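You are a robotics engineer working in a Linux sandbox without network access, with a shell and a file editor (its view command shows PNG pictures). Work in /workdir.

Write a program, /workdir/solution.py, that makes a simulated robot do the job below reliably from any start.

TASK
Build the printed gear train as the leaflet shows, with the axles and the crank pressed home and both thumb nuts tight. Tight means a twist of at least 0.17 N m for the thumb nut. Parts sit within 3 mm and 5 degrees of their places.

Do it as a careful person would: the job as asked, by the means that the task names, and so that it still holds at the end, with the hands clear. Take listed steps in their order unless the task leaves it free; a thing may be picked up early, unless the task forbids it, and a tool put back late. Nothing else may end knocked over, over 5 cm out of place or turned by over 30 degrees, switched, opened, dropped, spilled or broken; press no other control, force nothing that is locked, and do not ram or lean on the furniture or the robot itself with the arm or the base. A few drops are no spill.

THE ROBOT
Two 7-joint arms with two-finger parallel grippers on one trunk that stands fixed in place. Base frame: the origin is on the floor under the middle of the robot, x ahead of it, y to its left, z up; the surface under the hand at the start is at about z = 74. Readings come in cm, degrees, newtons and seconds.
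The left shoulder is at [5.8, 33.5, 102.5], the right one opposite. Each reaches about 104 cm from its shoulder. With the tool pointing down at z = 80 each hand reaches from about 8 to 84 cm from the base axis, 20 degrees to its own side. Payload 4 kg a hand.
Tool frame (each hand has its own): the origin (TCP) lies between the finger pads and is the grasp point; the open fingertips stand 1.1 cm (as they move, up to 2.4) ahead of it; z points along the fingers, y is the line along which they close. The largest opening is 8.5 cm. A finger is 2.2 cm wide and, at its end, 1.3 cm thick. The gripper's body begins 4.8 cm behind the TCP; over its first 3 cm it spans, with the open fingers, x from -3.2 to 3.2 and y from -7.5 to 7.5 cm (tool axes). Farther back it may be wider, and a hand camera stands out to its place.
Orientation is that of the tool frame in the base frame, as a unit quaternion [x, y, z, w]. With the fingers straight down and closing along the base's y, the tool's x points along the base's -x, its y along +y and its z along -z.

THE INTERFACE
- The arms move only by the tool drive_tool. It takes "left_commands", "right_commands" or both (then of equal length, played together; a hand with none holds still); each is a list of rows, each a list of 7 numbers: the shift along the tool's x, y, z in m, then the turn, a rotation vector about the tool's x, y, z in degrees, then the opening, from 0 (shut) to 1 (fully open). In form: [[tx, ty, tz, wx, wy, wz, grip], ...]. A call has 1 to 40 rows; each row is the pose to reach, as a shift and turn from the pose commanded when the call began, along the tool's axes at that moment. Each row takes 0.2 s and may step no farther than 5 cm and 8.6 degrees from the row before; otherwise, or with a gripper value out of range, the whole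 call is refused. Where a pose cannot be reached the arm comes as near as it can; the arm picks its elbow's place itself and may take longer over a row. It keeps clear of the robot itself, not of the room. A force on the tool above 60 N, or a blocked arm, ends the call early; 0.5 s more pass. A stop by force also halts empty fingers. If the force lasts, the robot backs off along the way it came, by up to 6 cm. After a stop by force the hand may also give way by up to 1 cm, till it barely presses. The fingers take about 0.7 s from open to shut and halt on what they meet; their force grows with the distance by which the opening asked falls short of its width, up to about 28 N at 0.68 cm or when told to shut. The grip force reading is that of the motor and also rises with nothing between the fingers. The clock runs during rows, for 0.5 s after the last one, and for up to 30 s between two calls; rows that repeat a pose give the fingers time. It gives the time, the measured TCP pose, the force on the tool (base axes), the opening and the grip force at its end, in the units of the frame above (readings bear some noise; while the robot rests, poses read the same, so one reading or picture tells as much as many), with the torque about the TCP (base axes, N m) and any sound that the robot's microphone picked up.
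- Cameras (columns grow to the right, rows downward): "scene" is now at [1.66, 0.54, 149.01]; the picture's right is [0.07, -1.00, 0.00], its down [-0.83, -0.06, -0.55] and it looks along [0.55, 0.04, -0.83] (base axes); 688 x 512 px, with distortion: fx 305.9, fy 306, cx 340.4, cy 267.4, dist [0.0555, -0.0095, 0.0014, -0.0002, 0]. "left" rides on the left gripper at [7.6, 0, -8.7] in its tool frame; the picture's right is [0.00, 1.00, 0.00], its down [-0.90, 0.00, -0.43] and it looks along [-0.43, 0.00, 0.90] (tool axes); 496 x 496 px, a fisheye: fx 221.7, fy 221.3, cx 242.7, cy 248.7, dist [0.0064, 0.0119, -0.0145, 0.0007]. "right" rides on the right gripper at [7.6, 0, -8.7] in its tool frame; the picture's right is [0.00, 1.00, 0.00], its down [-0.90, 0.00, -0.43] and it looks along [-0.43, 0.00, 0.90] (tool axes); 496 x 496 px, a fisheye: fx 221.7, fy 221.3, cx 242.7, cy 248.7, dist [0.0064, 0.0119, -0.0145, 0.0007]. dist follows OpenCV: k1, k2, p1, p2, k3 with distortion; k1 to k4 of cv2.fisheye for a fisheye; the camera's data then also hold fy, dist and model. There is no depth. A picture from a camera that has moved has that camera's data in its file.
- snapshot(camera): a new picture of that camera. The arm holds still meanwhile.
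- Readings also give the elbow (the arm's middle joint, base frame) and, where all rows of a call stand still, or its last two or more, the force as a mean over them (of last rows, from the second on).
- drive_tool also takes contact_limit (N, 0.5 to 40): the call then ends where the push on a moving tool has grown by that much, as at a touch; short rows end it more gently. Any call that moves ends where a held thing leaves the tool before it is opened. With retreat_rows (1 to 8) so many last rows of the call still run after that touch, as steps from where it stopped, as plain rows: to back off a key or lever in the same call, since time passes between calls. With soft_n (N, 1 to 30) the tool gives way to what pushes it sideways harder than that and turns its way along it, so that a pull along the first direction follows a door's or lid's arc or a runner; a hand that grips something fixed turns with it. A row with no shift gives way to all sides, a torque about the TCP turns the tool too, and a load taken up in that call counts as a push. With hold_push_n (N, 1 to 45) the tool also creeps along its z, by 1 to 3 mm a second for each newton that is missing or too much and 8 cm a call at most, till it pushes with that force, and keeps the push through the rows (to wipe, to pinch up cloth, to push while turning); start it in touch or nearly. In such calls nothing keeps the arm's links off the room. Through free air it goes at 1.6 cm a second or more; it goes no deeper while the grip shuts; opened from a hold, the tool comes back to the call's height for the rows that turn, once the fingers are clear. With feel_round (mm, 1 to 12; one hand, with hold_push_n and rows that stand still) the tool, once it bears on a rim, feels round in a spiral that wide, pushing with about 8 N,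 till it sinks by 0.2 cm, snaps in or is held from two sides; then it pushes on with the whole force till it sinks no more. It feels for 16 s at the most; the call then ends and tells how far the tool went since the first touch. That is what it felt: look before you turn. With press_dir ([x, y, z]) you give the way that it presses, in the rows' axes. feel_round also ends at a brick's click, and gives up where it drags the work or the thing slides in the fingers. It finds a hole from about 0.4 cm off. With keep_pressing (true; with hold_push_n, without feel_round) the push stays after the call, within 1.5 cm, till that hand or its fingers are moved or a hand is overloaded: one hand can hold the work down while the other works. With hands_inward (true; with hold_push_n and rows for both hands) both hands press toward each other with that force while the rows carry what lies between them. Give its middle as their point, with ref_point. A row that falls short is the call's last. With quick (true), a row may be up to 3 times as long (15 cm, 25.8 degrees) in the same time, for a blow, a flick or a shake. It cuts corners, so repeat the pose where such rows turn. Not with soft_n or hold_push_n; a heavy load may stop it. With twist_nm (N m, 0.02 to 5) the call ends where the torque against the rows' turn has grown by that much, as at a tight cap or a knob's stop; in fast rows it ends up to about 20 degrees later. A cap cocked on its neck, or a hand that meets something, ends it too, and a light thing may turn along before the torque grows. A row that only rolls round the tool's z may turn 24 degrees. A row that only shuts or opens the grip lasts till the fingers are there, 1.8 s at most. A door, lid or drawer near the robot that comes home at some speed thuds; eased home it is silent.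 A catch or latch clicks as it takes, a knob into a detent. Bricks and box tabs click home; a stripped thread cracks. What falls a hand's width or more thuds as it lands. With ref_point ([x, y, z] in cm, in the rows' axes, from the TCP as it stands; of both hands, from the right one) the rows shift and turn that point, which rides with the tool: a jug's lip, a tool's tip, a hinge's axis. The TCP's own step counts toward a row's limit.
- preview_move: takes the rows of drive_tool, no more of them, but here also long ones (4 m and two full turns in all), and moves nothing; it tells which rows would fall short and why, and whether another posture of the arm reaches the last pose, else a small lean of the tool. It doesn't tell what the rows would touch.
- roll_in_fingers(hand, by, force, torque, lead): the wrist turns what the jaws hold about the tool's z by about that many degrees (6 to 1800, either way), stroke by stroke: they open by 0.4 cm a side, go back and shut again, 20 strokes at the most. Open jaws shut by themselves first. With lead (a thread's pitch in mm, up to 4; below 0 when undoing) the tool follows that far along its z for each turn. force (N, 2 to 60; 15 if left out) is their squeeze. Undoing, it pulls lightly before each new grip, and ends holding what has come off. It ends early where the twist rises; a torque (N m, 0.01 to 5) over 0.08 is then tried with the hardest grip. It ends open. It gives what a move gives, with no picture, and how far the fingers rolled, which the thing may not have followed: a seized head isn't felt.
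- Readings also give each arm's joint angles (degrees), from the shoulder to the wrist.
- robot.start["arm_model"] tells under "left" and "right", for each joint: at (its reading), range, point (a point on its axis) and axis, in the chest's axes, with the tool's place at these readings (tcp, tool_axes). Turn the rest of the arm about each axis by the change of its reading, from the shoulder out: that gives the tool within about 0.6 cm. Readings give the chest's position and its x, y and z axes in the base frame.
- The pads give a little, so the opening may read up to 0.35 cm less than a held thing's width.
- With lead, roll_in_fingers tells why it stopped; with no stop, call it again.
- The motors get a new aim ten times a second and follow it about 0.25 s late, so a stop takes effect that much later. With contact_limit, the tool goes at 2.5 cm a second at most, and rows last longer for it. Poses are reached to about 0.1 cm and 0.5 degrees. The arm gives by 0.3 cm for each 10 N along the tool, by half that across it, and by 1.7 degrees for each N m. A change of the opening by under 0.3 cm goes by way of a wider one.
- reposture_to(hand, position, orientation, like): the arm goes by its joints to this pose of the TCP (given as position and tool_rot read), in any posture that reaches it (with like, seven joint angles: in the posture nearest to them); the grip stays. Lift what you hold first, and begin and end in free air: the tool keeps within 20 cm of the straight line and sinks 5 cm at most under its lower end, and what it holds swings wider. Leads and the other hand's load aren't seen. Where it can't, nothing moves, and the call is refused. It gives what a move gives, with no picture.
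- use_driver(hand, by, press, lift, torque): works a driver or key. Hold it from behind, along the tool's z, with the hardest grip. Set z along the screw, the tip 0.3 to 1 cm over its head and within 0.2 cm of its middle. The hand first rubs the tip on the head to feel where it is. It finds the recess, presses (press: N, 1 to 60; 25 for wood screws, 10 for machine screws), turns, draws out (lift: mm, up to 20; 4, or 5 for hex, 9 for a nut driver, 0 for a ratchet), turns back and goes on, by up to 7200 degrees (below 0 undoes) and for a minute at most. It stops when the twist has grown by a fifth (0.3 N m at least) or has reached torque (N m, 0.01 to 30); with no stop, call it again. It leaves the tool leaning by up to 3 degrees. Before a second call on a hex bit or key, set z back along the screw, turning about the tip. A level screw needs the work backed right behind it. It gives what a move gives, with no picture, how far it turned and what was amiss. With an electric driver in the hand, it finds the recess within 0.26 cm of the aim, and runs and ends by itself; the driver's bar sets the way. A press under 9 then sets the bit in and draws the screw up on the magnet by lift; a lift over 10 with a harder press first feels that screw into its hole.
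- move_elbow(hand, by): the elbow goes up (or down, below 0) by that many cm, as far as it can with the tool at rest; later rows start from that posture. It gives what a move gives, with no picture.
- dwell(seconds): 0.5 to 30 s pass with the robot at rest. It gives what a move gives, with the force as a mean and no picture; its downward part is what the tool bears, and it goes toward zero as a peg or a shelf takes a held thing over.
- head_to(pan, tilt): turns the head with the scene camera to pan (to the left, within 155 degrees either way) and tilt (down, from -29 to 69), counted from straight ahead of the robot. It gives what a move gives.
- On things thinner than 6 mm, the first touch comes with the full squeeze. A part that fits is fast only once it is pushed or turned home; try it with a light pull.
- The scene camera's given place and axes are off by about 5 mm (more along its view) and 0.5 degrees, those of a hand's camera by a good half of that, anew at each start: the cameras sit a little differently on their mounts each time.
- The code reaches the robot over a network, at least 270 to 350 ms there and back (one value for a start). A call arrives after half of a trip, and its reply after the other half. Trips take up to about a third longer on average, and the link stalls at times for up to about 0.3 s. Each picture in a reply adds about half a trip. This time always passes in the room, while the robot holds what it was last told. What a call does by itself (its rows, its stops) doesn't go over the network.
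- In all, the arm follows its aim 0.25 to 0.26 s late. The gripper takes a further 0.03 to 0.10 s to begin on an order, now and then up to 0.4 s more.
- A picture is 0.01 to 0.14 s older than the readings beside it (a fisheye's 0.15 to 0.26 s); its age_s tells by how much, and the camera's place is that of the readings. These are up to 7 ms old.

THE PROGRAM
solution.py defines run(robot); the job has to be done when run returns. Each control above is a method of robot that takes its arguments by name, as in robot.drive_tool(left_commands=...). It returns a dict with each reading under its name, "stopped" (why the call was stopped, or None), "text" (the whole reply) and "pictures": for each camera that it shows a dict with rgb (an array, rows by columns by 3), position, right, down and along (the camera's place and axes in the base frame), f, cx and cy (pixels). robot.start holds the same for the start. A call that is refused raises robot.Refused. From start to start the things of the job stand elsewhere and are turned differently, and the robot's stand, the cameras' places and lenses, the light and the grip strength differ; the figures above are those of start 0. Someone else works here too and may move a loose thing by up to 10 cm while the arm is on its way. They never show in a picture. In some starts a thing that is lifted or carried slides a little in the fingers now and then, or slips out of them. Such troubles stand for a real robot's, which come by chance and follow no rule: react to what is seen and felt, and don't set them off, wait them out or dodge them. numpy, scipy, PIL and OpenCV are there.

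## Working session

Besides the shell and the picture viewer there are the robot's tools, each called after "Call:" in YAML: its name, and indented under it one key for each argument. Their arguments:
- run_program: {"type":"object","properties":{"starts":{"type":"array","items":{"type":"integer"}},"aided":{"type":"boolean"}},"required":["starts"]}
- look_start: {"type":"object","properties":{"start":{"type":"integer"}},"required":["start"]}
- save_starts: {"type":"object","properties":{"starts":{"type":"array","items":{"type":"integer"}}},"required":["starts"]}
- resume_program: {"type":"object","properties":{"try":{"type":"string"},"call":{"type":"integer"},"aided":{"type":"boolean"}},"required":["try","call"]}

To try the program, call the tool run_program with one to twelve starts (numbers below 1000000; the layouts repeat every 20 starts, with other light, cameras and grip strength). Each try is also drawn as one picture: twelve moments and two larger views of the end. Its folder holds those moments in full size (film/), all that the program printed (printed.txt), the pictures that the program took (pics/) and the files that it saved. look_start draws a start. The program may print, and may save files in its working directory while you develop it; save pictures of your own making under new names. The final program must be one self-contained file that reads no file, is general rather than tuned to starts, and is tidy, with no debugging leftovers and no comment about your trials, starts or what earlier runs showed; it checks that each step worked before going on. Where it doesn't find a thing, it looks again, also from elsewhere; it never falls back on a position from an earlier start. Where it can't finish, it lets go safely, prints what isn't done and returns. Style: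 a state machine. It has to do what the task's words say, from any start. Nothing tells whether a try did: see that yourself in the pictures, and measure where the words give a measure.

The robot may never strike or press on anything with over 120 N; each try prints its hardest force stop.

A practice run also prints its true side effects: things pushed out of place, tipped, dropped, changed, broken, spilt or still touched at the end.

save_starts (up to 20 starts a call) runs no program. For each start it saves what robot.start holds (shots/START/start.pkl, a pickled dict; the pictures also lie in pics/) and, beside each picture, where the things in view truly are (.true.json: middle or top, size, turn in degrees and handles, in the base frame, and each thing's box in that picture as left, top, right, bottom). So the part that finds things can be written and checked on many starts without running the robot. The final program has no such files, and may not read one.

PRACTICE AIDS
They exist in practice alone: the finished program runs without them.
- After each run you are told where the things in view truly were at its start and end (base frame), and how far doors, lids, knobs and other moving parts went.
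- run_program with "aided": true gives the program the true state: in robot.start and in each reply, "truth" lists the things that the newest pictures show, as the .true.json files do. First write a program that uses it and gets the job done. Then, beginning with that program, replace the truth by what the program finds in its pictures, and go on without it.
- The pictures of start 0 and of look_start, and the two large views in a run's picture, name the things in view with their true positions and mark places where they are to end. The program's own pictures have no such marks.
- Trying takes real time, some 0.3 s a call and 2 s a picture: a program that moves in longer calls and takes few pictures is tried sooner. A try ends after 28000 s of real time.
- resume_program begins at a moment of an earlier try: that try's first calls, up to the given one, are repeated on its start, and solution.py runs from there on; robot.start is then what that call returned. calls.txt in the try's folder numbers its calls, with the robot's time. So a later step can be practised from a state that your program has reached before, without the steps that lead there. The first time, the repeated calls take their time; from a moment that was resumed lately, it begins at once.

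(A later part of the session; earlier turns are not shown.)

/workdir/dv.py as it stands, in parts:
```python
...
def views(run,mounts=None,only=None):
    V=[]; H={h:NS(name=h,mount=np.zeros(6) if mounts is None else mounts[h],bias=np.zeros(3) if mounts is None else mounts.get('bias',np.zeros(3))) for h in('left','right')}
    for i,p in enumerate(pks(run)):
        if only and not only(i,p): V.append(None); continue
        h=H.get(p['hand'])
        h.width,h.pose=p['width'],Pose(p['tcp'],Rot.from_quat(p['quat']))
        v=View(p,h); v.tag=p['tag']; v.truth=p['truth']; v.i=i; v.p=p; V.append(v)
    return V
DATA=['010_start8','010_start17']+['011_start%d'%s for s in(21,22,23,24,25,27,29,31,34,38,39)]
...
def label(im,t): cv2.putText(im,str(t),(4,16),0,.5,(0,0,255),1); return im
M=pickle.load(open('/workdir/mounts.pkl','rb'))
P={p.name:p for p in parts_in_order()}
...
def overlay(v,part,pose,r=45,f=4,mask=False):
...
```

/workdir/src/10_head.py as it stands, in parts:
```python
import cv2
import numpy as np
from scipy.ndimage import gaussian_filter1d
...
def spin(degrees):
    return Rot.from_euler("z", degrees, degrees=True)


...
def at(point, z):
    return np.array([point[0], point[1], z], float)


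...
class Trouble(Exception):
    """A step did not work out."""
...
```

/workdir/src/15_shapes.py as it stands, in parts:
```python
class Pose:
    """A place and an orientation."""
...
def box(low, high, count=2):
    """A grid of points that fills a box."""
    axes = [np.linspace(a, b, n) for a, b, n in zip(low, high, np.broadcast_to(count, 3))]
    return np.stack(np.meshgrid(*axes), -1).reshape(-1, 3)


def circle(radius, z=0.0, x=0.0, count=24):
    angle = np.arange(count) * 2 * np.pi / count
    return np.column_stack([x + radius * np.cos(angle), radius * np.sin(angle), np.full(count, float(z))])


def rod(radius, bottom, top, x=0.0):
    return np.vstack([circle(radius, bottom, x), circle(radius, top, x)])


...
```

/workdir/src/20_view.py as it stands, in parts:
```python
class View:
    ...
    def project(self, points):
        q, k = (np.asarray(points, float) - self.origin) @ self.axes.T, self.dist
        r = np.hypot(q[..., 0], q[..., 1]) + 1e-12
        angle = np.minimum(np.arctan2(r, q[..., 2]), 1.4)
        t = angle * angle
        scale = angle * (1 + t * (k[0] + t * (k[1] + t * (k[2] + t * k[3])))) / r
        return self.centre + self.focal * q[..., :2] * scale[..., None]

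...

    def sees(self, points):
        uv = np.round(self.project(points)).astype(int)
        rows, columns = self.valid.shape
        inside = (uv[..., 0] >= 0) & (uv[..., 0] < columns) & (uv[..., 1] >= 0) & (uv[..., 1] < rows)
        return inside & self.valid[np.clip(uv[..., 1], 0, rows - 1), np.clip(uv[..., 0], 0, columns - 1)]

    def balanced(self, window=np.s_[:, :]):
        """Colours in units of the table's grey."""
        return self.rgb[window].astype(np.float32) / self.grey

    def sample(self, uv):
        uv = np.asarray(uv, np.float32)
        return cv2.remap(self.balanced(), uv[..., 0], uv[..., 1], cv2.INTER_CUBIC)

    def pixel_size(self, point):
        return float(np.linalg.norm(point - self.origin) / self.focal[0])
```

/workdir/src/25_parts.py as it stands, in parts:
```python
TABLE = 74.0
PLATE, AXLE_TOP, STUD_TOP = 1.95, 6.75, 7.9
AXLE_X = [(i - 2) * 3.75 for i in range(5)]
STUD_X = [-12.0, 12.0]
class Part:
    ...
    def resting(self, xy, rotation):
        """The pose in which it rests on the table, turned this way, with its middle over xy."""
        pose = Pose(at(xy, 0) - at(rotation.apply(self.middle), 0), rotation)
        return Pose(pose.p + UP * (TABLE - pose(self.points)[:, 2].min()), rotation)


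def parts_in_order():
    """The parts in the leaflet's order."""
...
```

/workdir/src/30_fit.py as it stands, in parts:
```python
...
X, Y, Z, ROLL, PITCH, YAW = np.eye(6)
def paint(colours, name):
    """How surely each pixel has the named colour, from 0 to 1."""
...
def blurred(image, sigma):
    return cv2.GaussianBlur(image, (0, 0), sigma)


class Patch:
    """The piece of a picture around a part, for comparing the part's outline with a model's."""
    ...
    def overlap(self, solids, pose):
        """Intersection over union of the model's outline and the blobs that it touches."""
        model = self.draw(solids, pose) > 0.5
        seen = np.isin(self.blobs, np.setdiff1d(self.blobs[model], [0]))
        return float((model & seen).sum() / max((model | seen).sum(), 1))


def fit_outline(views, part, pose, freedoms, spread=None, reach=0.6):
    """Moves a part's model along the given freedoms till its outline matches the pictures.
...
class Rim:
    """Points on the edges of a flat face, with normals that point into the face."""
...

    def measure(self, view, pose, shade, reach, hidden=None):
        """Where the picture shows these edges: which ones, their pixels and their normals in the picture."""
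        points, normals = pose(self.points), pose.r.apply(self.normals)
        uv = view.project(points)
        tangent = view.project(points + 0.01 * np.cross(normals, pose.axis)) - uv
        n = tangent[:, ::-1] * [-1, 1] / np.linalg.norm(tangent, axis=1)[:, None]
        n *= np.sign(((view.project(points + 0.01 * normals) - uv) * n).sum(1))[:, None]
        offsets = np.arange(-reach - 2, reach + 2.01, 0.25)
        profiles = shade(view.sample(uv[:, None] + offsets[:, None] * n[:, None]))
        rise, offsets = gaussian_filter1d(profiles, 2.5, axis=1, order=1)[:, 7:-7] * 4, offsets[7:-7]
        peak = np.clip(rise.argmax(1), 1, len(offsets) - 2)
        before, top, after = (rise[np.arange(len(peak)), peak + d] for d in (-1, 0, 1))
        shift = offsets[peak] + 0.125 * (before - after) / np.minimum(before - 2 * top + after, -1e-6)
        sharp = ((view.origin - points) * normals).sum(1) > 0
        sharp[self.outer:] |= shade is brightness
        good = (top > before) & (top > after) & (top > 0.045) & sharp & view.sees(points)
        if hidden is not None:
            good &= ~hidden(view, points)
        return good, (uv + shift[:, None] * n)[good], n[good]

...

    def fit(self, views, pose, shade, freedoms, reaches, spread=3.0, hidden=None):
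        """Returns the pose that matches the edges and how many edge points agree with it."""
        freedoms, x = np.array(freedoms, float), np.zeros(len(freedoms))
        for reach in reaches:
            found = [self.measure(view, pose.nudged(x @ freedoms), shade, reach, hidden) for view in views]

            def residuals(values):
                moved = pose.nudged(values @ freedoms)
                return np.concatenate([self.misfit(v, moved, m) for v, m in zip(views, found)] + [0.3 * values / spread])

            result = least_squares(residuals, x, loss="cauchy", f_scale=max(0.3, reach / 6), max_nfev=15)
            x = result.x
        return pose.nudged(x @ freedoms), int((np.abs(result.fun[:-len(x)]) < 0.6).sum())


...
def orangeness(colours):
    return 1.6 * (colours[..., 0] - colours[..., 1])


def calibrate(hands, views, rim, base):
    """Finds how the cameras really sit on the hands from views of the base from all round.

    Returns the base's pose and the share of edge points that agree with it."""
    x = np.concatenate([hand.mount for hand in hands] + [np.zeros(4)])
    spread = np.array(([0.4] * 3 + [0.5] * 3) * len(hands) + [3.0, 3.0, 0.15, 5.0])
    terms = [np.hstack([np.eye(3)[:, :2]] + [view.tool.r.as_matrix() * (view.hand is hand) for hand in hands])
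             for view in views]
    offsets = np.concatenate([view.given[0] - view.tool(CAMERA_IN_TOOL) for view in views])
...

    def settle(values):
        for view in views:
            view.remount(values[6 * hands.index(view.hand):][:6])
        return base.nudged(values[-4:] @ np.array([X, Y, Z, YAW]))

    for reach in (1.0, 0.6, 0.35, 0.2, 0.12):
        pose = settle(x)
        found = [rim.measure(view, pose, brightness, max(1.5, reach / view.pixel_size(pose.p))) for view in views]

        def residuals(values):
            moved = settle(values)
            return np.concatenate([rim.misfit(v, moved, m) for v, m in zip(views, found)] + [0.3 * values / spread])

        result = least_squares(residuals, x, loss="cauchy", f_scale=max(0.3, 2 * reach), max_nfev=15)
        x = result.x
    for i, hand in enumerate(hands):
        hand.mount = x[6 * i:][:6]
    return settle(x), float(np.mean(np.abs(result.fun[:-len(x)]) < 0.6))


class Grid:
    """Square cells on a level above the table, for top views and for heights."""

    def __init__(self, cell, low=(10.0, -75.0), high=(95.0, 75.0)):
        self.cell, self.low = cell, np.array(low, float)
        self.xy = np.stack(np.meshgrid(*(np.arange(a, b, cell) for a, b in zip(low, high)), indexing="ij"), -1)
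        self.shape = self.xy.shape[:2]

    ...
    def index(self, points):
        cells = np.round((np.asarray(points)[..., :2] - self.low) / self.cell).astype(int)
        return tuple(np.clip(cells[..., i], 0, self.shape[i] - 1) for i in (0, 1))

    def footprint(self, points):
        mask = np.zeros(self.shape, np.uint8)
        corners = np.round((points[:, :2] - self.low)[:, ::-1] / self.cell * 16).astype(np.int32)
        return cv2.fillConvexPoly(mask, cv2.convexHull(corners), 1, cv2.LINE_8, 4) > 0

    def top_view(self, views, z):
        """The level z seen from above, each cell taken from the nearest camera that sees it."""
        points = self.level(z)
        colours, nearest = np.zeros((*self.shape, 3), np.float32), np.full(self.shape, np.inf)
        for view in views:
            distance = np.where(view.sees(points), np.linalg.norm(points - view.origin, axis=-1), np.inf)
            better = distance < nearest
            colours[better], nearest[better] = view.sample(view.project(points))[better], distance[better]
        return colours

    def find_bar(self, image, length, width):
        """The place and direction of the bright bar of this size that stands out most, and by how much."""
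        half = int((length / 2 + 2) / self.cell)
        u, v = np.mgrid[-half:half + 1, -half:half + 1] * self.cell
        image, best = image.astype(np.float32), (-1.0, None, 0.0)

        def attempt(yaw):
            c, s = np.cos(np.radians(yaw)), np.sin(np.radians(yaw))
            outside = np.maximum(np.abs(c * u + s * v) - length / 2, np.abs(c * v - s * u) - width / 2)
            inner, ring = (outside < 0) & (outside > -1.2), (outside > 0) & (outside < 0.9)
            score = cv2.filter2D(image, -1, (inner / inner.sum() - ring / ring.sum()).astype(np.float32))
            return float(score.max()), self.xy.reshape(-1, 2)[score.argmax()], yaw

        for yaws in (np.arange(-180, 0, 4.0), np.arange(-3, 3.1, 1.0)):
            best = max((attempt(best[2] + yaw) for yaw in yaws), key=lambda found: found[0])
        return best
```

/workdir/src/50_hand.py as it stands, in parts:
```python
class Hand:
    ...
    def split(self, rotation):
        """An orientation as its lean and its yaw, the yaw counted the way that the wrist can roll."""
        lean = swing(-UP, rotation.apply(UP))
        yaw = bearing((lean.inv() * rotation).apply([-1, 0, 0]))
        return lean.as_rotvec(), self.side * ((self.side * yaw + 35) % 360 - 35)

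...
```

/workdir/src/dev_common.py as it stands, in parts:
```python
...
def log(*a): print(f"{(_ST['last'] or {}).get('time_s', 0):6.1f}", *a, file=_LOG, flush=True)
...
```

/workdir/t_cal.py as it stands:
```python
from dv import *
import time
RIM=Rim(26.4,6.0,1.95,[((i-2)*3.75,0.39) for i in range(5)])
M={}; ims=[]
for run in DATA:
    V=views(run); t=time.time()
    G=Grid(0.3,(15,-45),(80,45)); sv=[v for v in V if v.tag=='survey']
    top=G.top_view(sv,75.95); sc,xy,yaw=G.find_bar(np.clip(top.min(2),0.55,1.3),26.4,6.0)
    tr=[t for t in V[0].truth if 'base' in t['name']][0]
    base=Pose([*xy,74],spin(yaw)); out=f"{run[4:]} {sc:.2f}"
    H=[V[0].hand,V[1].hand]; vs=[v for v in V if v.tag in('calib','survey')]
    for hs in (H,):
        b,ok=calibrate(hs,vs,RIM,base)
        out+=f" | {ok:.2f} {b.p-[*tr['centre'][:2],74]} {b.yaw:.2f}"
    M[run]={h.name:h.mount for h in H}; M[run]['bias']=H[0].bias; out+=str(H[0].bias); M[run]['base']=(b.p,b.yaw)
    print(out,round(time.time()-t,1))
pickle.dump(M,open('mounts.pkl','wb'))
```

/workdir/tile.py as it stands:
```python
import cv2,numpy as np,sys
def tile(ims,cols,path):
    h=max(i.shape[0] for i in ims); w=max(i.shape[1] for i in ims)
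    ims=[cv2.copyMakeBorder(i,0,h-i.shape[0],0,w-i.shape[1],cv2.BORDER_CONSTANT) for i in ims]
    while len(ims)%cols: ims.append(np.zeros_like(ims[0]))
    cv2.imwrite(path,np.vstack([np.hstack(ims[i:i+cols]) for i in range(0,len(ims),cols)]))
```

View /workdir/v/a.png

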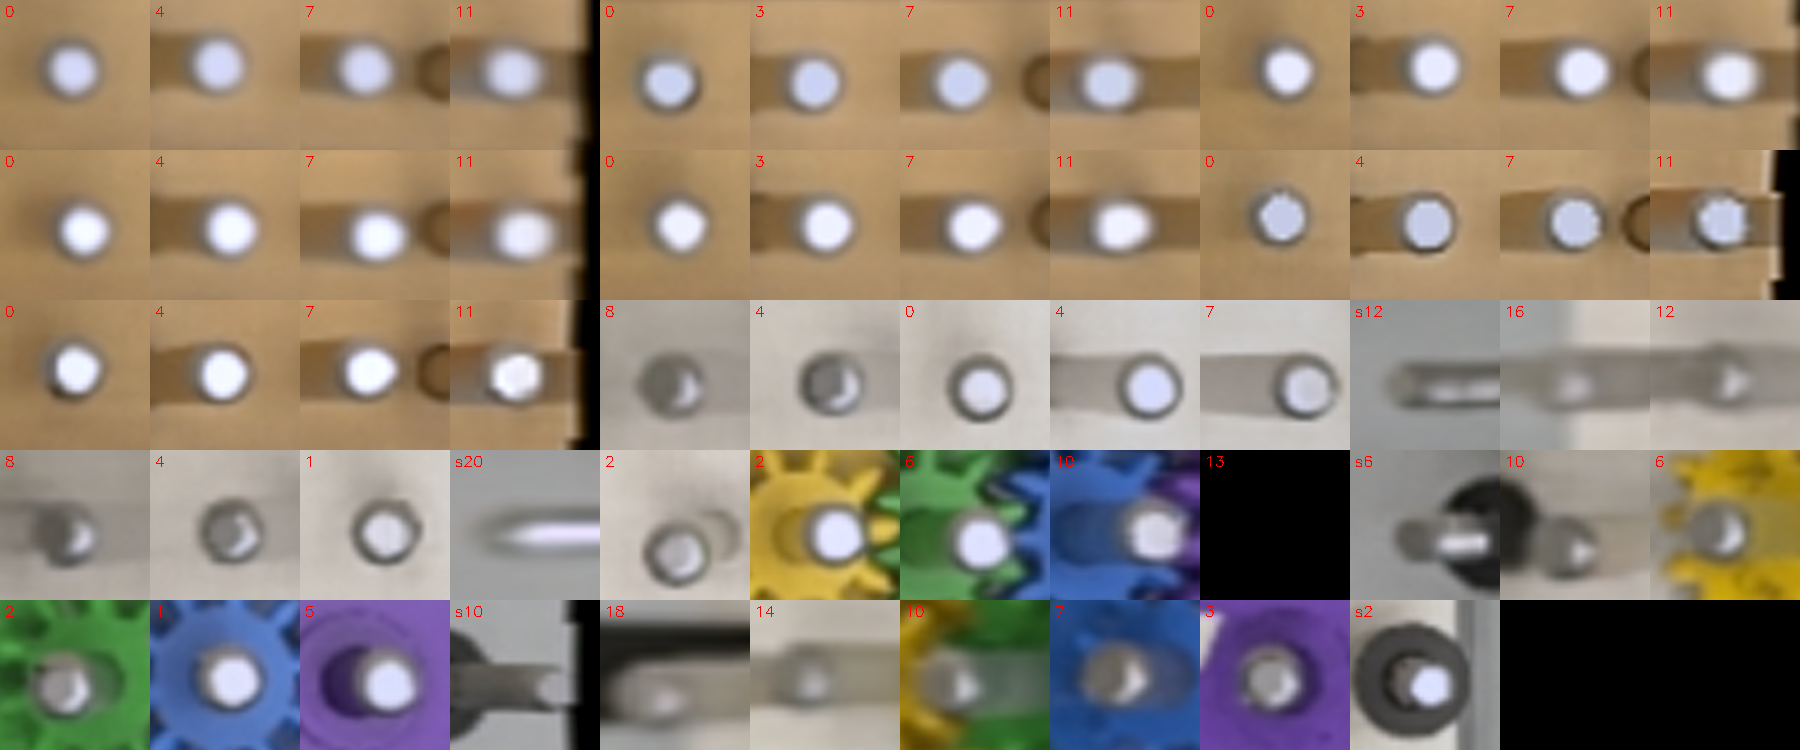

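```bash
cd /workdir && python3 - <<'E'
s=open('dv.py').read()
s=s.replace("if only and not only(i,p): V.append(None); continue","if p['hand']=='scene': continue\n        if only and not only(i,p): V.append(None); continue")
open('dv.py','w').write(s)
s=open('src/20_view.py').read()
s=s.replace('''    def sees(self, points):
        uv = np.round(self.project(points)).astype(int)
        rows, columns = self.valid.shape
        inside = (uv[..., 0] >= 0) & (uv[..., 0] < columns) & (uv[..., 1] >= 0) & (uv[..., 1] < rows)
        return inside & self.valid[np.clip(uv[..., 1], 0, rows - 1), np.clip(uv[..., 0], 0, columns - 1)]
''','''    def without(self, solids):
        """The same view with the pixels that these solids cover left out."""
        covered = np.zeros(self.valid.shape, np.uint8)
        for solid in solids:
            cv2.fillConvexPoly(covered, cv2.convexHull(np.round(self.project(solid)).astype(np.int32)), 1)
        view = copy.copy(self)
        view.valid = self.valid & (cv2.dilate(covered, np.ones((5, 5), np.uint8)) == 0)
        return view

    def sees(self, points):
        uv = np.clip(np.round(self.project(points)), 0, np.subtract(self.valid.shape[::-1], 1)).astype(int)
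        return self.valid[uv[..., 1], uv[..., 0]]
''')
s=s.replace('''    def sample(self, uv):
        uv = np.asarray(uv, np.float32)
        return cv2.remap(self.balanced(), uv[..., 0], uv[..., 1], cv2.INTER_CUBIC)
''','''    def sample(self, uv, image=None):
        uv = np.asarray(uv, np.float32)
        return cv2.remap(self.balanced() if image is None else image, uv[..., 0], uv[..., 1], cv2.INTER_CUBIC)
''')
open('src/20_view.py','w').write(s)
s=open('src/10_head.py').read()
s=s.replace("import cv2\n","import copy\nfrom itertools import product\n\nimport cv2\n")
open('src/10_head.py','w').write(s)
s=open('src/30_fit.py').read()
s=s.replace("def measure(self, view, pose, shade, reach, hidden=None):","def measure(self, view, pose, shade, reach):")
s=s.replace("""        if hidden is not None:
            good &= ~hidden(view, points)
""","").replace("reaches, spread=3.0, hidden=None):","reaches, spread=3.0):").replace("shade, reach, hidden) for view","shade, reach / view.pixel_size(pose.p)) for view")
s=s.replace("""            result = least_squares(residuals, x, loss="cauchy", f_scale=max(0.3, reach / 6), max_nfev=15)""","""            result = least_squares(residuals, x, loss="cauchy", f_scale=max(0.3, 2 * reach), max_nfev=15)""")
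s=s.replace("        offsets = np.arange(-reach - 2, reach + 2.01, 0.25)\n","        span = max(1.5, reach / view.pixel_size(pose.p)) + 2\n        offsets = np.arange(-span, span + 0.01, 0.25)\n")
s=s.replace("shade, reach / view.pixel_size(pose.p)) for view","shade, reach) for view").replace("brightness, max(1.5, reach / view.pixel_size(pose.p))) for view","brightness, reach) for view")
a=s.index("    def top_view(")
b=s.index("    def find_bar(")
s=s[:a]+'''    def top_view(self, views, z, shade):
        """A shade of the level z seen from above, each cell taken from the nearest camera that sees it."""
        points = self.level(z)
        image, nearest = np.zeros(self.shape, np.float32), np.full(self.shape, np.inf)
        for view in views:
            distance = np.where(view.sees(points), np.linalg.norm(points - view.origin, axis=-1), np.inf)
            better = distance < nearest
            image[better] = view.sample(view.project(points), shade(view.balanced()).astype(np.float32))[better]
            nearest[better] = distance[better]
        return image

'''+s[b:]
s=s.replace("def __init__(self, cell, low=(10.0, -75.0), high=(95.0, 75.0)):","def __init__(self, cell, low, high):")
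s=s.replace('''def calibrate(''','''def whiteness(colours):
    return np.clip(colours.min(-1), 0.55, 1.3)


def oddness(colours):
    """1 where a picture shows something other than the bare table."""
    smooth = blurred(colours, 1.0)
    value = smooth.max(-1)
    slope = np.hypot(*np.gradient(np.log(value + 0.05)))
    return (value - smooth.min(-1) > 0.25 * value) | (value < 0.5) | (slope > 0.03)


def calibrate(''')
s+='''

def axle_tops(view, centre, reach):
    """The bright, dark-rimmed end faces of axles at the height of centre and within reach of it, nearest first."""
    grid = Grid(0.04, centre[:2] - reach - 0.6, centre[:2] + reach + 0.6)
    points = grid.level(centre[2])
    image = view.sample(view.project(points)).min(-1)
    u, v = np.mgrid[-12:13, -12:13] * grid.cell
    r, sector = np.hypot(u, v), np.floor(np.arctan2(u, v) * 3 / np.pi) % 6

    def mean(mask):
        return cv2.filter2D(image, -1, (mask / mask.sum()).astype(np.float32))

    rims = np.array([mean((r > 0.32) & (r < 0.42) & (sector == i)) for i in range(6)])
    score = (mean(r < 0.27) - 0.5 * (rims.mean(0) + rims.max(0))) * view.sees(points)
    distance = np.linalg.norm(points - centre, axis=-1)
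    peaks = (score == cv2.dilate(score, np.ones((21, 21), np.uint8))) & (score > 0.17) & (distance < reach)
    return list(points[peaks][np.argsort(distance[peaks])])
'''
open('src/30_fit.py','w').write(s)
s=open('t_cal.py').read()
s=s.replace("top=G.top_view(sv,75.95); sc,xy,yaw=G.find_bar(np.clip(top.min(2),0.55,1.3),26.4,6.0)","sc,xy,yaw=G.find_bar(G.top_view(sv,75.95,whiteness),26.4,6.0)")
open('t_cal.py','w').write(s)
E
python3 t_cal.py
cat > src/40_bench.py <<'E'


def slab(x0, x1, y0, y1, height):
    return box((x0, y0, 0), (x1, y1, height), (7, 2, 2))


class Bench:
    """What is known of the things on the table."""

    BASE = [slab(-13.7, 13.7, -4.2, 4.2, 1.0), slab(-13.2, 13.2, -3.0, 3.0, PLATE),
            *(rod(0.3, 0, STUD_TOP, x) for x in STUD_X)]
    RACK = [slab(-16.7, 16.7, -7.5, 1.9, 0.5), slab(-15.0, 3.3, -6.5, -3.6, 1.5),
            *(rod(radius, 0, 2.5, x) - [0, 5, 0] for x, radius in ((5.0, 0.3), (9.0, 0.3), (13.3, 0.7)))]
    RACK_HOLES = [(x, -5.1, 0.5) for x in (-13.0, -9.4, -5.8, -2.2, 1.4)]
    BASE_RIM = Rim(26.4, 6.0, PLATE, [(x, 0.39) for x in AXLE_X])
    BRIDGE_RIM = Rim(26.2, 2.2, 0.8, [(AXLE_X[0], 0.74), *((x, 0.43) for x in AXLE_X[1:]), *((x, 0.34) for x in STUD_X)])
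    LEANS = {"spacer": [90], "pillar": [90], "nut": [90], "pinion": [98], "gear": [180, 141, 90], "crank": []}

    def __init__(self):
        self.parts = parts_in_order()
        self.grid = Grid(0.3, (12.0, -63.0), (90.0, 63.0))
        self.base = self.rack = None
        self.clutter = np.zeros(self.grid.shape, np.float32)
        self.bare = np.zeros(self.grid.shape, bool)

    def of_kind(self, kind):
        return [part for part in self.parts if part.kind == kind]

    def where(self, part):
        return self.base * part.seat if part.fitted else part.pose

    def solids(self, but=()):
        """All known things as convex solids in the base frame."""
        things = [(self.base, self.BASE), (self.rack, self.RACK)]
        things += [(self.where(part), part.solids) for part in self.parts if part not in but]
        return [pose(solid) for pose, solids in things if pose is not None for solid in solids]

    def find_base(self, views):
        score, xy, yaw = self.grid.find_bar(self.grid.top_view(views, TABLE + PLATE, whiteness), 26.4, 6.0)
        if score < 0.2:
            raise Trouble("the base is not in view")
        ends = [Pose(at(xy, TABLE), spin(yaw + turn)) for turn in (0, 180)]
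        red = self.grid.top_view(views, TABLE + PLATE, lambda colours: paint(colours, "red"))
        mark = box((-8.5, -2.8, 0), (-6.5, -1.2, 0), 7)
        self.base = max(ends, key=lambda pose: red[self.grid.index(pose(mark))].sum())

    def follow_base(self, views):
        """Measures anew where the base stands, for it slides easily."""
        fitted = [self.where(part)(solid) for part in self.parts if part.fitted for solid in part.solids]
        views = [view.without(fitted) for view in views]
        fits = [self.BASE_RIM.fit(views, self.base, brightness, [X, Y, YAW], reaches)
                for reaches in ((0.25, 0.12, 0.1), (1.0, 0.6, 0.3, 0.15, 0.1))]
        pose, agreeing = max(fits, key=lambda fit: fit[1])
        if agreeing < 12:
            raise Trouble("the base is not where it was")
        self.base = pose
        return agreeing

    def find_bridge(self, views):
        """Finds the bridge, with the big hole at its proper end, on the rack or on the table."""
        level = TABLE + 2.3
        orange = self.grid.top_view(views, level, lambda colours: paint(colours, "orange"))
        score, xy, yaw = self.grid.find_bar(orange, 26.2, 2.2)
        if score < 0.4:
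            return None
        pose = Pose(at(xy, level - 0.8), spin(yaw))
        views = nearest_views(views, pose.p)
        pose = self.BRIDGE_RIM.fit(views, pose, orangeness, [X, Y, Z, YAW], (0.8, 0.4, 0.2))[0]
        ends, hole = [pose, pose * Pose((0, 0, 0), spin(180))], circle(0.55, 0.8, AXLE_X[0])[None]
        return min(ends, key=lambda end: sum(orangeness(v.sample(v.project(end(hole)))).sum() for v in views))

    def find_rack(self, bridge):
        self.rack = Pose(at(bridge.p, TABLE), spin(bridge.yaw))
        for axle, hole in zip(self.of_kind("axle"), self.RACK_HOLES):
            axle.pose = Pose(self.rack(hole))

    def match(self, part, views, xy, reach=0.8):
        """The resting pose near xy that explains the pictures best, and how well."""
        def fitted(rotations, freedoms):
            poses = [part.resting(xy, rotation) for rotation in rotations]
            if len(poses) > 1:
                patches = [Patch(view, part.colour, np.vstack([pose(part.points) for pose in poses]), 0.5) for view in views]
                poses.sort(key=lambda pose: -sum(patch.overlap(part.solids, pose) for patch in patches))
            fits = [fit_outline(views, part, pose, freedoms, reach=reach) for pose in poses[:3]]
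            return max(((pose, float(np.mean(overlaps))) for pose, overlaps in fits), key=lambda fit: fit[1])

        turns = [spin(yaw) for yaw in range(0, 360, 30)]
        best = fitted(turns[:1], [X, Y]) if part.round else fitted(turns, [X, Y, YAW])
        for lean in self.LEANS[part.kind] if best[1] < 0.86 else []:
            other = fitted([turn * Rot.from_euler("y", lean, degrees=True) for turn in turns], [X, Y, YAW])
            best = other if other[1] > best[1] + 0.02 else best
        return best

    def search(self, parts, views, grid):
        """Gives each of the parts the blob of its colour that matches it best, or no pose at all."""
        level = grid.level(TABLE + 0.6)
        seen = [view.sees(level) for view in views]
        taken = [part.pose.p for part in self.parts if part not in parts and part.pose is not None and not part.fitted]
        matches = []
        for colour in sorted({part.colour for part in parts}):
            votes = sum(view.sample(view.project(level), paint(view.balanced(), colour.split("+")[0]).astype(np.float32)) * s
                        for view, s in zip(views, seen))
            _, _, stats, centres = cv2.connectedComponentsWithStats((votes > 0.5 * np.maximum(sum(seen), 1)).astype(np.uint8))
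            for area, centre in zip(stats[1:, 4] * grid.cell ** 2, centres[1:]):
                xy, found = grid.low + centre[::-1] * grid.cell, {}
                near = nearest_views(views, at(xy, TABLE))
                for part in parts:
                    if part.colour == colour and near and 0.4 < area < 6 * part.radius ** 2 + 2:
                        shape = (part.kind, part.height)
                        found[shape] = found.get(shape) or self.match(part, near, xy)
                        pose, score = found[shape]
                        matches += [(score - 0.002 * np.linalg.norm(pose.p - self.base.p), part, pose)] * (score > 0.55)
        for part in parts:
            part.pose = None
        for score, part, pose in sorted(matches, key=lambda match: -match[0]):
            if part.pose is None and all(np.linalg.norm(pose(part.middle)[:2] - p[:2]) > 1.3 for p in taken):
                part.pose, part.score = pose, score
                taken.append(pose(part.middle))

    def map_clutter(self, views):
        """Whatever is neither bare table nor a known thing is taken to be the higher the wider it is."""
        known = self.solids()
        odd = self.grid.top_view([view.without(known) for view in views], TABLE + 0.3, oddness) > 0.5
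        odd = cv2.morphologyEx(odd.astype(np.uint8), cv2.MORPH_OPEN, np.ones((2, 2), np.uint8))
        odd = cv2.morphologyEx(odd, cv2.MORPH_CLOSE, cv2.getStructuringElement(cv2.MORPH_ELLIPSE, (11, 11)))
        pieces = cv2.connectedComponents(odd)[1]
        floor = np.isin(pieces, pieces[0]) & (odd > 0) & (self.grid.xy[..., 0] < self.base.p[0])
        width = cv2.distanceTransform(odd, cv2.DIST_L2, 3) * self.grid.cell
        self.clutter = np.where((odd > 0) & ~floor, np.maximum(1.5, 2.2 * width), 0).astype(np.float32)
        self.bare = odd == 0

    def heights(self, but=()):
        """How high things stand above each cell of the table."""
        heights = self.clutter.copy()
        for solid in self.solids(but):
            cells = self.grid.footprint(solid)
            heights[cells] = np.maximum(heights[cells], solid[:, 2].max() - TABLE)
        return heights


def nearest_views(views, point, count=3):
    return sorted((view for view in views if view.sees(point)), key=lambda view: np.linalg.norm(view.origin - point))[:count]
E
cat > t6.py <<'E'
from dv import *
import time
ims=[]
for run in DATA:
    V=views(run,M[run],lambda i,p:p['tag'] in('survey','calib')); V=[v for v in V if v]; t0=time.time()
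    B=Bench(); sv=[v for v in V if v.tag=='survey']
    B.find_base(V); n=B.follow_base(V); br=B.find_bridge(V); B.of_kind('bridge')[0].pose=br; B.find_rack(br); t1=time.time()
    loose=[p for p in B.parts if p.kind not in('axle','bridge')]
    B.search(loose,V,B.grid); t2=time.time(); B.map_clutter(V)
    T=[t for v in V for t in v.truth]; out=[]
    for p in B.parts:
        if p.pose is None: out.append(p.name+' MISSING'); continue
        c=p.pose(p.middle); t=min(T,key=lambda t:np.linalg.norm(t['centre']-c)); d=np.linalg.norm(t['centre']-c)
        if p.kind in('nut','crank'): out.append(f"{p.kind} {c[:2].round()} {p.score:.2f}"+(f' tilt {p.pose.tilt:.0f}' if p.pose.tilt>1 else ''))
        elif p.name!='axle 5' and (d>.2 or abs(p.pose.tilt-t['tilt'])>5 or getattr(p,'score',1)<.7): out.append(f"{p.name} d{d:.1f} tilt {p.pose.tilt:.0f}/{t['tilt']} {getattr(p,'score',1):.2f}")
    print(run[9:],f"base {B.base.yaw:.0f} n{n} br z{br.p[2]:.2f} {br.yaw:.0f} t {t1-t0:.1f} {t2-t1:.1f} {time.time()-t2:.1f}",out)
    h=B.heights(); im=cv2.applyColorMap((np.sqrt(h/15).clip(0,1)*255).astype(np.uint8),cv2.COLORMAP_TURBO); im[~B.bare&(h==0)]=90
    ims.append(label(np.ascontiguousarray(im[::-1,::-1]),run[9:]))
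tile(ims,4,'v/a.png')
E
python3 t6.py
```

```text
start8 0.43 | 0.96 [ 0.04 -0.02  0.03] -91.00[-0.02 -0.06  0.  ] 1.7
start17 0.41 | 1.00 [ -7.03 -40.1   -0.02] -90.44[ 0.05 -0.02  0.  ] 1.5
start21 0.48 | 0.99 [ 0.02 -0.05 -0.02] -78.55[0.06 0.04 0.  ] 1.1
start22 0.52 | 0.97 [-0.03  0.01 -0.01] -90.25[-0.07 -0.    0.  ] 1.2
start23 0.55 | 0.99 [ 0.04 -0.01  0.03] -88.87[ 0.05 -0.06  0.  ] 1.2
start24 0.50 | 0.97 [-0.01 -0.06  0.03] -83.26[-0.07 -0.05  0.  ] 1.3
start25 0.51 | 0.98 [ 0.04 -0.01 -0.  ] -97.99[-0.02 -0.07  0.  ] 1.2
start27 0.44 | 0.99 [ 0.01 -0.04  0.01] -83.02[ 0.06 -0.05  0.  ] 1.2
start29 0.52 | 1.00 [-0.03 -0.02 -0.01] -91.45[0.07 0.04 0.  ] 1.2
start31 0.52 | 1.00 [ 0.02 -0.02  0.01] -90.01[-0.04 -0.08  0.  ] 1.2
start34 0.49 | 0.98 [0.03 0.02 0.02] -89.05[-0.07 -0.01  0.  ] 1.3
start38 0.45 | 0.97 [-0.   -0.07  0.02] -98.50[-0.03 -0.05  0.  ] 1.3
start39 0.46 | 0.99 [-0.03  0.02 -0.02] -77.93[0.05 0.04 0.  ] 1.5
8 base -91 n2564 br z75.52 -90 t 4.2 10.9 1.2 ['blue spacer d0.2 tilt 0/0 0.81', 'pillar 2 d29.5 tilt 90/0 0.50', 'nut [60. 13.] 0.89', 'nut [ 70. -30.] 0.82', 'crank [55.  4.] 0.82']
17 base 74 n1051 br z75.43 87 t 3.1 9.4 0.9 ['axle 1 d3.6 tilt 0/0 1.00', 'axle 2 d3.3 tilt 0/0 1.00', 'axle 3 d5.9 tilt 0/0 1.00', 'axle 4 d5.9 tilt 0/0 1.00', 'green spacer d0.3 tilt 0/0 0.66', 'blue spacer d0.3 tilt 0/0 0.83', 'purple spacer d0.1 tilt 0/0 0.70', 'pillar 1 d0.4 tilt 0/0 0.78', 'pillar 2 d0.3 tilt 90/90 0.78', 'bridge d0.2 tilt 0/0 1.00', 'nut [30. 18.] 0.85', 'nut [ 35. -28.] 0.74', 'crank [ 55. -30.] 0.72']
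21 base -79 n1962 br z75.48 -94 t 2.4 7.8 0.8 ['green spacer d0.1 tilt 0/0 0.69', 'purple spacer d0.1 tilt 0/0 0.68', 'nut [33. 42.] 0.86', 'nut [ 61. -13.] 0.79', 'crank [ 54. -31.] 0.77']
22 base -90 n2271 br z75.48 -90 t 3.2 15.7 1.1 ['green spacer d0.5 tilt 90/0 0.67', 'purple spacer d0.1 tilt 0/0 0.65', 'pillar 1 d0.2 tilt 0/0 0.81', 'pillar 2 d2.1 tilt 90/0 0.57', 'nut [51. 22.] 0.82', 'nut [ 57. -48.] 0.71', 'crank [ 61. -35.] 0.77']
23 base -89 n2496 br z75.49 -91 t 3.6 16.2 1.2 ['green spacer d0.5 tilt 90/0 0.71', 'pillar 1 d8.8 tilt 90/0 0.48', 'pillar 2 d36.5 tilt 90/0 0.42', 'nut [ 49. -21.] 0.86', 'nut [49. 43.] 0.83', 'crank [ 47. -27.] 0.83']
24 base -83 n2250 br z75.52 -90 t 3.8 15.5 1.1 ['green spacer d0.5 tilt 90/0 0.76', 'blue spacer d0.2 tilt 90/0 0.81', 'purple spacer d0.9 tilt 90/0 0.76', 'pillar 1 d0.2 tilt 90/90 0.81', 'nut [55. 31.] 0.84', 'nut [ 31. -22.] 0.81', 'crank [ 51. -12.] 0.66']
25 base -98 n2471 br z75.45 -90 t 4.0 18.1 1.3 ['pillar 2 d17.3 tilt 90/0 0.49', 'nut [34. -6.] 0.91', 'nut [44. 32.] 0.89', 'crank [ 35. -25.] 0.84']Traceback (most recent call last):
  File "/workdir/t6.py", line 7, in <module>
    B.find_base(V); n=B.follow_base(V); br=B.find_bridge(V); B.of_kind('bridge')[0].pose=br; B.find_rack(br); t1=time.time()
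                                                                                             ~~~~~~~~~~~^^^^
  File "<string>", line 585, in find_rack
AttributeError: 'NoneType' object has no attribute 'p'
```

View /workdir/v/a.png

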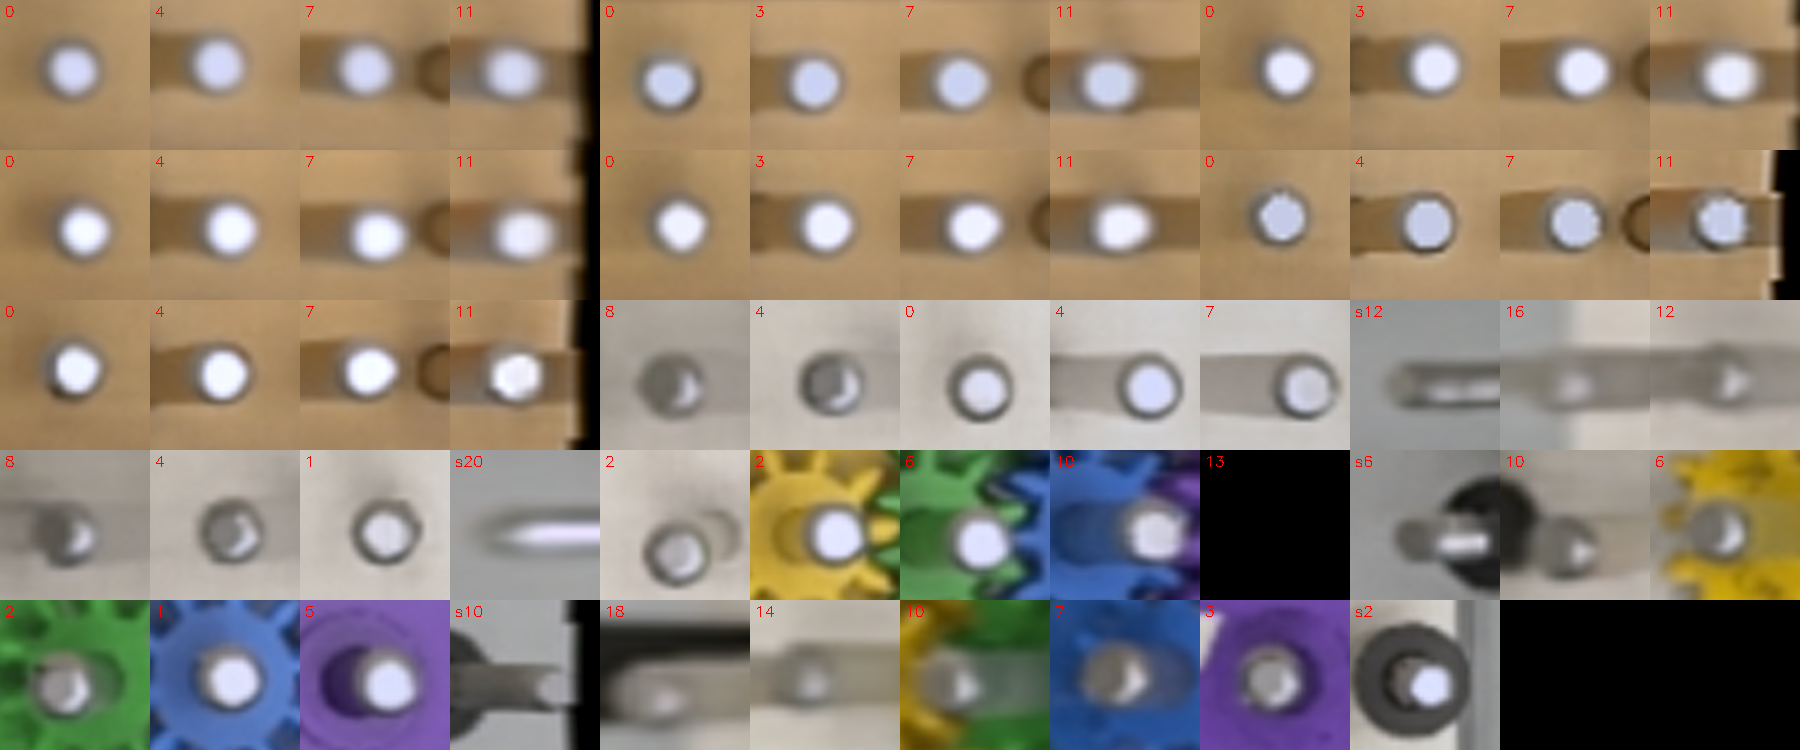

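```bash
cd /workdir && python3 - <<'E'
s=open('src/30_fit.py').read()
s=s.replace("""def whiteness(colours):
    return np.clip(colours.min(-1), 0.55, 1.3)
""","""def whiteness(colours):
    return np.clip(colours.min(-1) - 0.55, 0, 0.75)
""")
open('src/30_fit.py','w').write(s)
E
python3 t_cal.py | head -2; cat > t7.py <<'E'
from dv import *
ims=[]
for run in('011_start23','011_start22','011_start25','010_start8'):
    V=[v for v in views(run,M[run],lambda i,p:p['tag'] in('survey','calib')) if v]
    T={tuple(t['centre']) for v in V for t in v.truth if 'pillar' in t['name']}
    for c in T:
        vs=nearest_views(V,at(c,74)); p=P['pillar 1']; pose=Pose(at(c,74)); o=fit_outline(vs,p,pose,[X,Y])[1]
        for v,k in zip(vs,o): ims+=[label(overlay(v,p,pose,25,3),f'{k:.2f}'),overlay(v,p,pose,25,3,True)]
tile(ims,12,'v/a.png')
for run in DATA:
    V=[v for v in views(run,M[run],lambda i,p:p['tag'] in('survey','calib')) if v]
    t=[t for v in V for t in v.truth if t['name']=='gear bridge'][0]; pose=Pose(at(t['centre'],76.3),spin(t['yaw'])); out=[]
    for loc in([[x,.7,0] for x in range(-12,13,3)],[[x,-2.5,-1.8] for x in range(-12,13,3)]):
        H=[]
        for v in V:
            pts=pose(loc); ok=v.sees(pts)
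            if ok.any() and np.linalg.norm(v.origin-pose.p)<45: H+=list(cv2.cvtColor(v.sample(v.project(pts)[None]),cv2.COLOR_RGB2HSV)[0][ok])
        out.append(np.percentile(np.array(H)[:,:2],[10,50,90],axis=0).T.ravel())
    print(run[9:],*out)
E
python3 t7.py
```

```text
start8 0.43 | 0.96 [ 0.04 -0.02  0.03] -91.00[-0.02 -0.06  0.  ] 3.7
start17 0.37 | 0.99 [0.04 0.03 0.01] -106.17[ 0.05 -0.02  0.  ] 2.6
8 [24.32 25.66 28.71  0.69  0.74  0.82] [30.31 32.22 33.55  0.4   0.52  0.54]
17 [25.08 26.05 29.61  0.54  0.59  0.65] [32.23 33.2  34.15  0.33  0.49  0.52]
21 [24.75 25.59 26.77  0.61  0.65  0.7 ] [32.08 33.31 34.18  0.44  0.5   0.53]
22 [23.45 24.84 26.05  0.56  0.62  0.7 ] [31.57 33.03 34.01  0.38  0.5   0.53]
23 [24.08 24.96 25.57  0.7   0.74  0.79] [30.89 32.83 33.82  0.29  0.52  0.55]
24 [22.73 24.3  25.75  0.6   0.69  0.76] [30.32 32.09 33.38  0.34  0.51  0.54]
25 [23.57 24.75 25.58  0.71  0.78  0.82] [30.62 31.77 32.84  0.38  0.52  0.55]
27 [25.27 26.09 26.83  0.58  0.62  0.7 ] [31.99 33.22 34.12  0.3   0.5   0.52]
29 [22.7  23.9  24.7   0.52  0.68  0.74] [30.55 32.18 33.34  0.43  0.52  0.56]
31 [24.26 25.28 26.31  0.68  0.73  0.79] [30.36 32.13 33.44  0.44  0.52  0.55]
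34 [23.8  24.62 25.38  0.64  0.7   0.79] [31.62 32.51 33.6   0.4   0.52  0.55]
38 [23.72 24.9  25.62  0.63  0.68  0.76] [31.96 33.08 34.13  0.47  0.52  0.54]
39 [24.2  26.12 28.74  0.64  0.73  0.81] [30.32 31.76 33.03  0.4   0.52  0.55]
```

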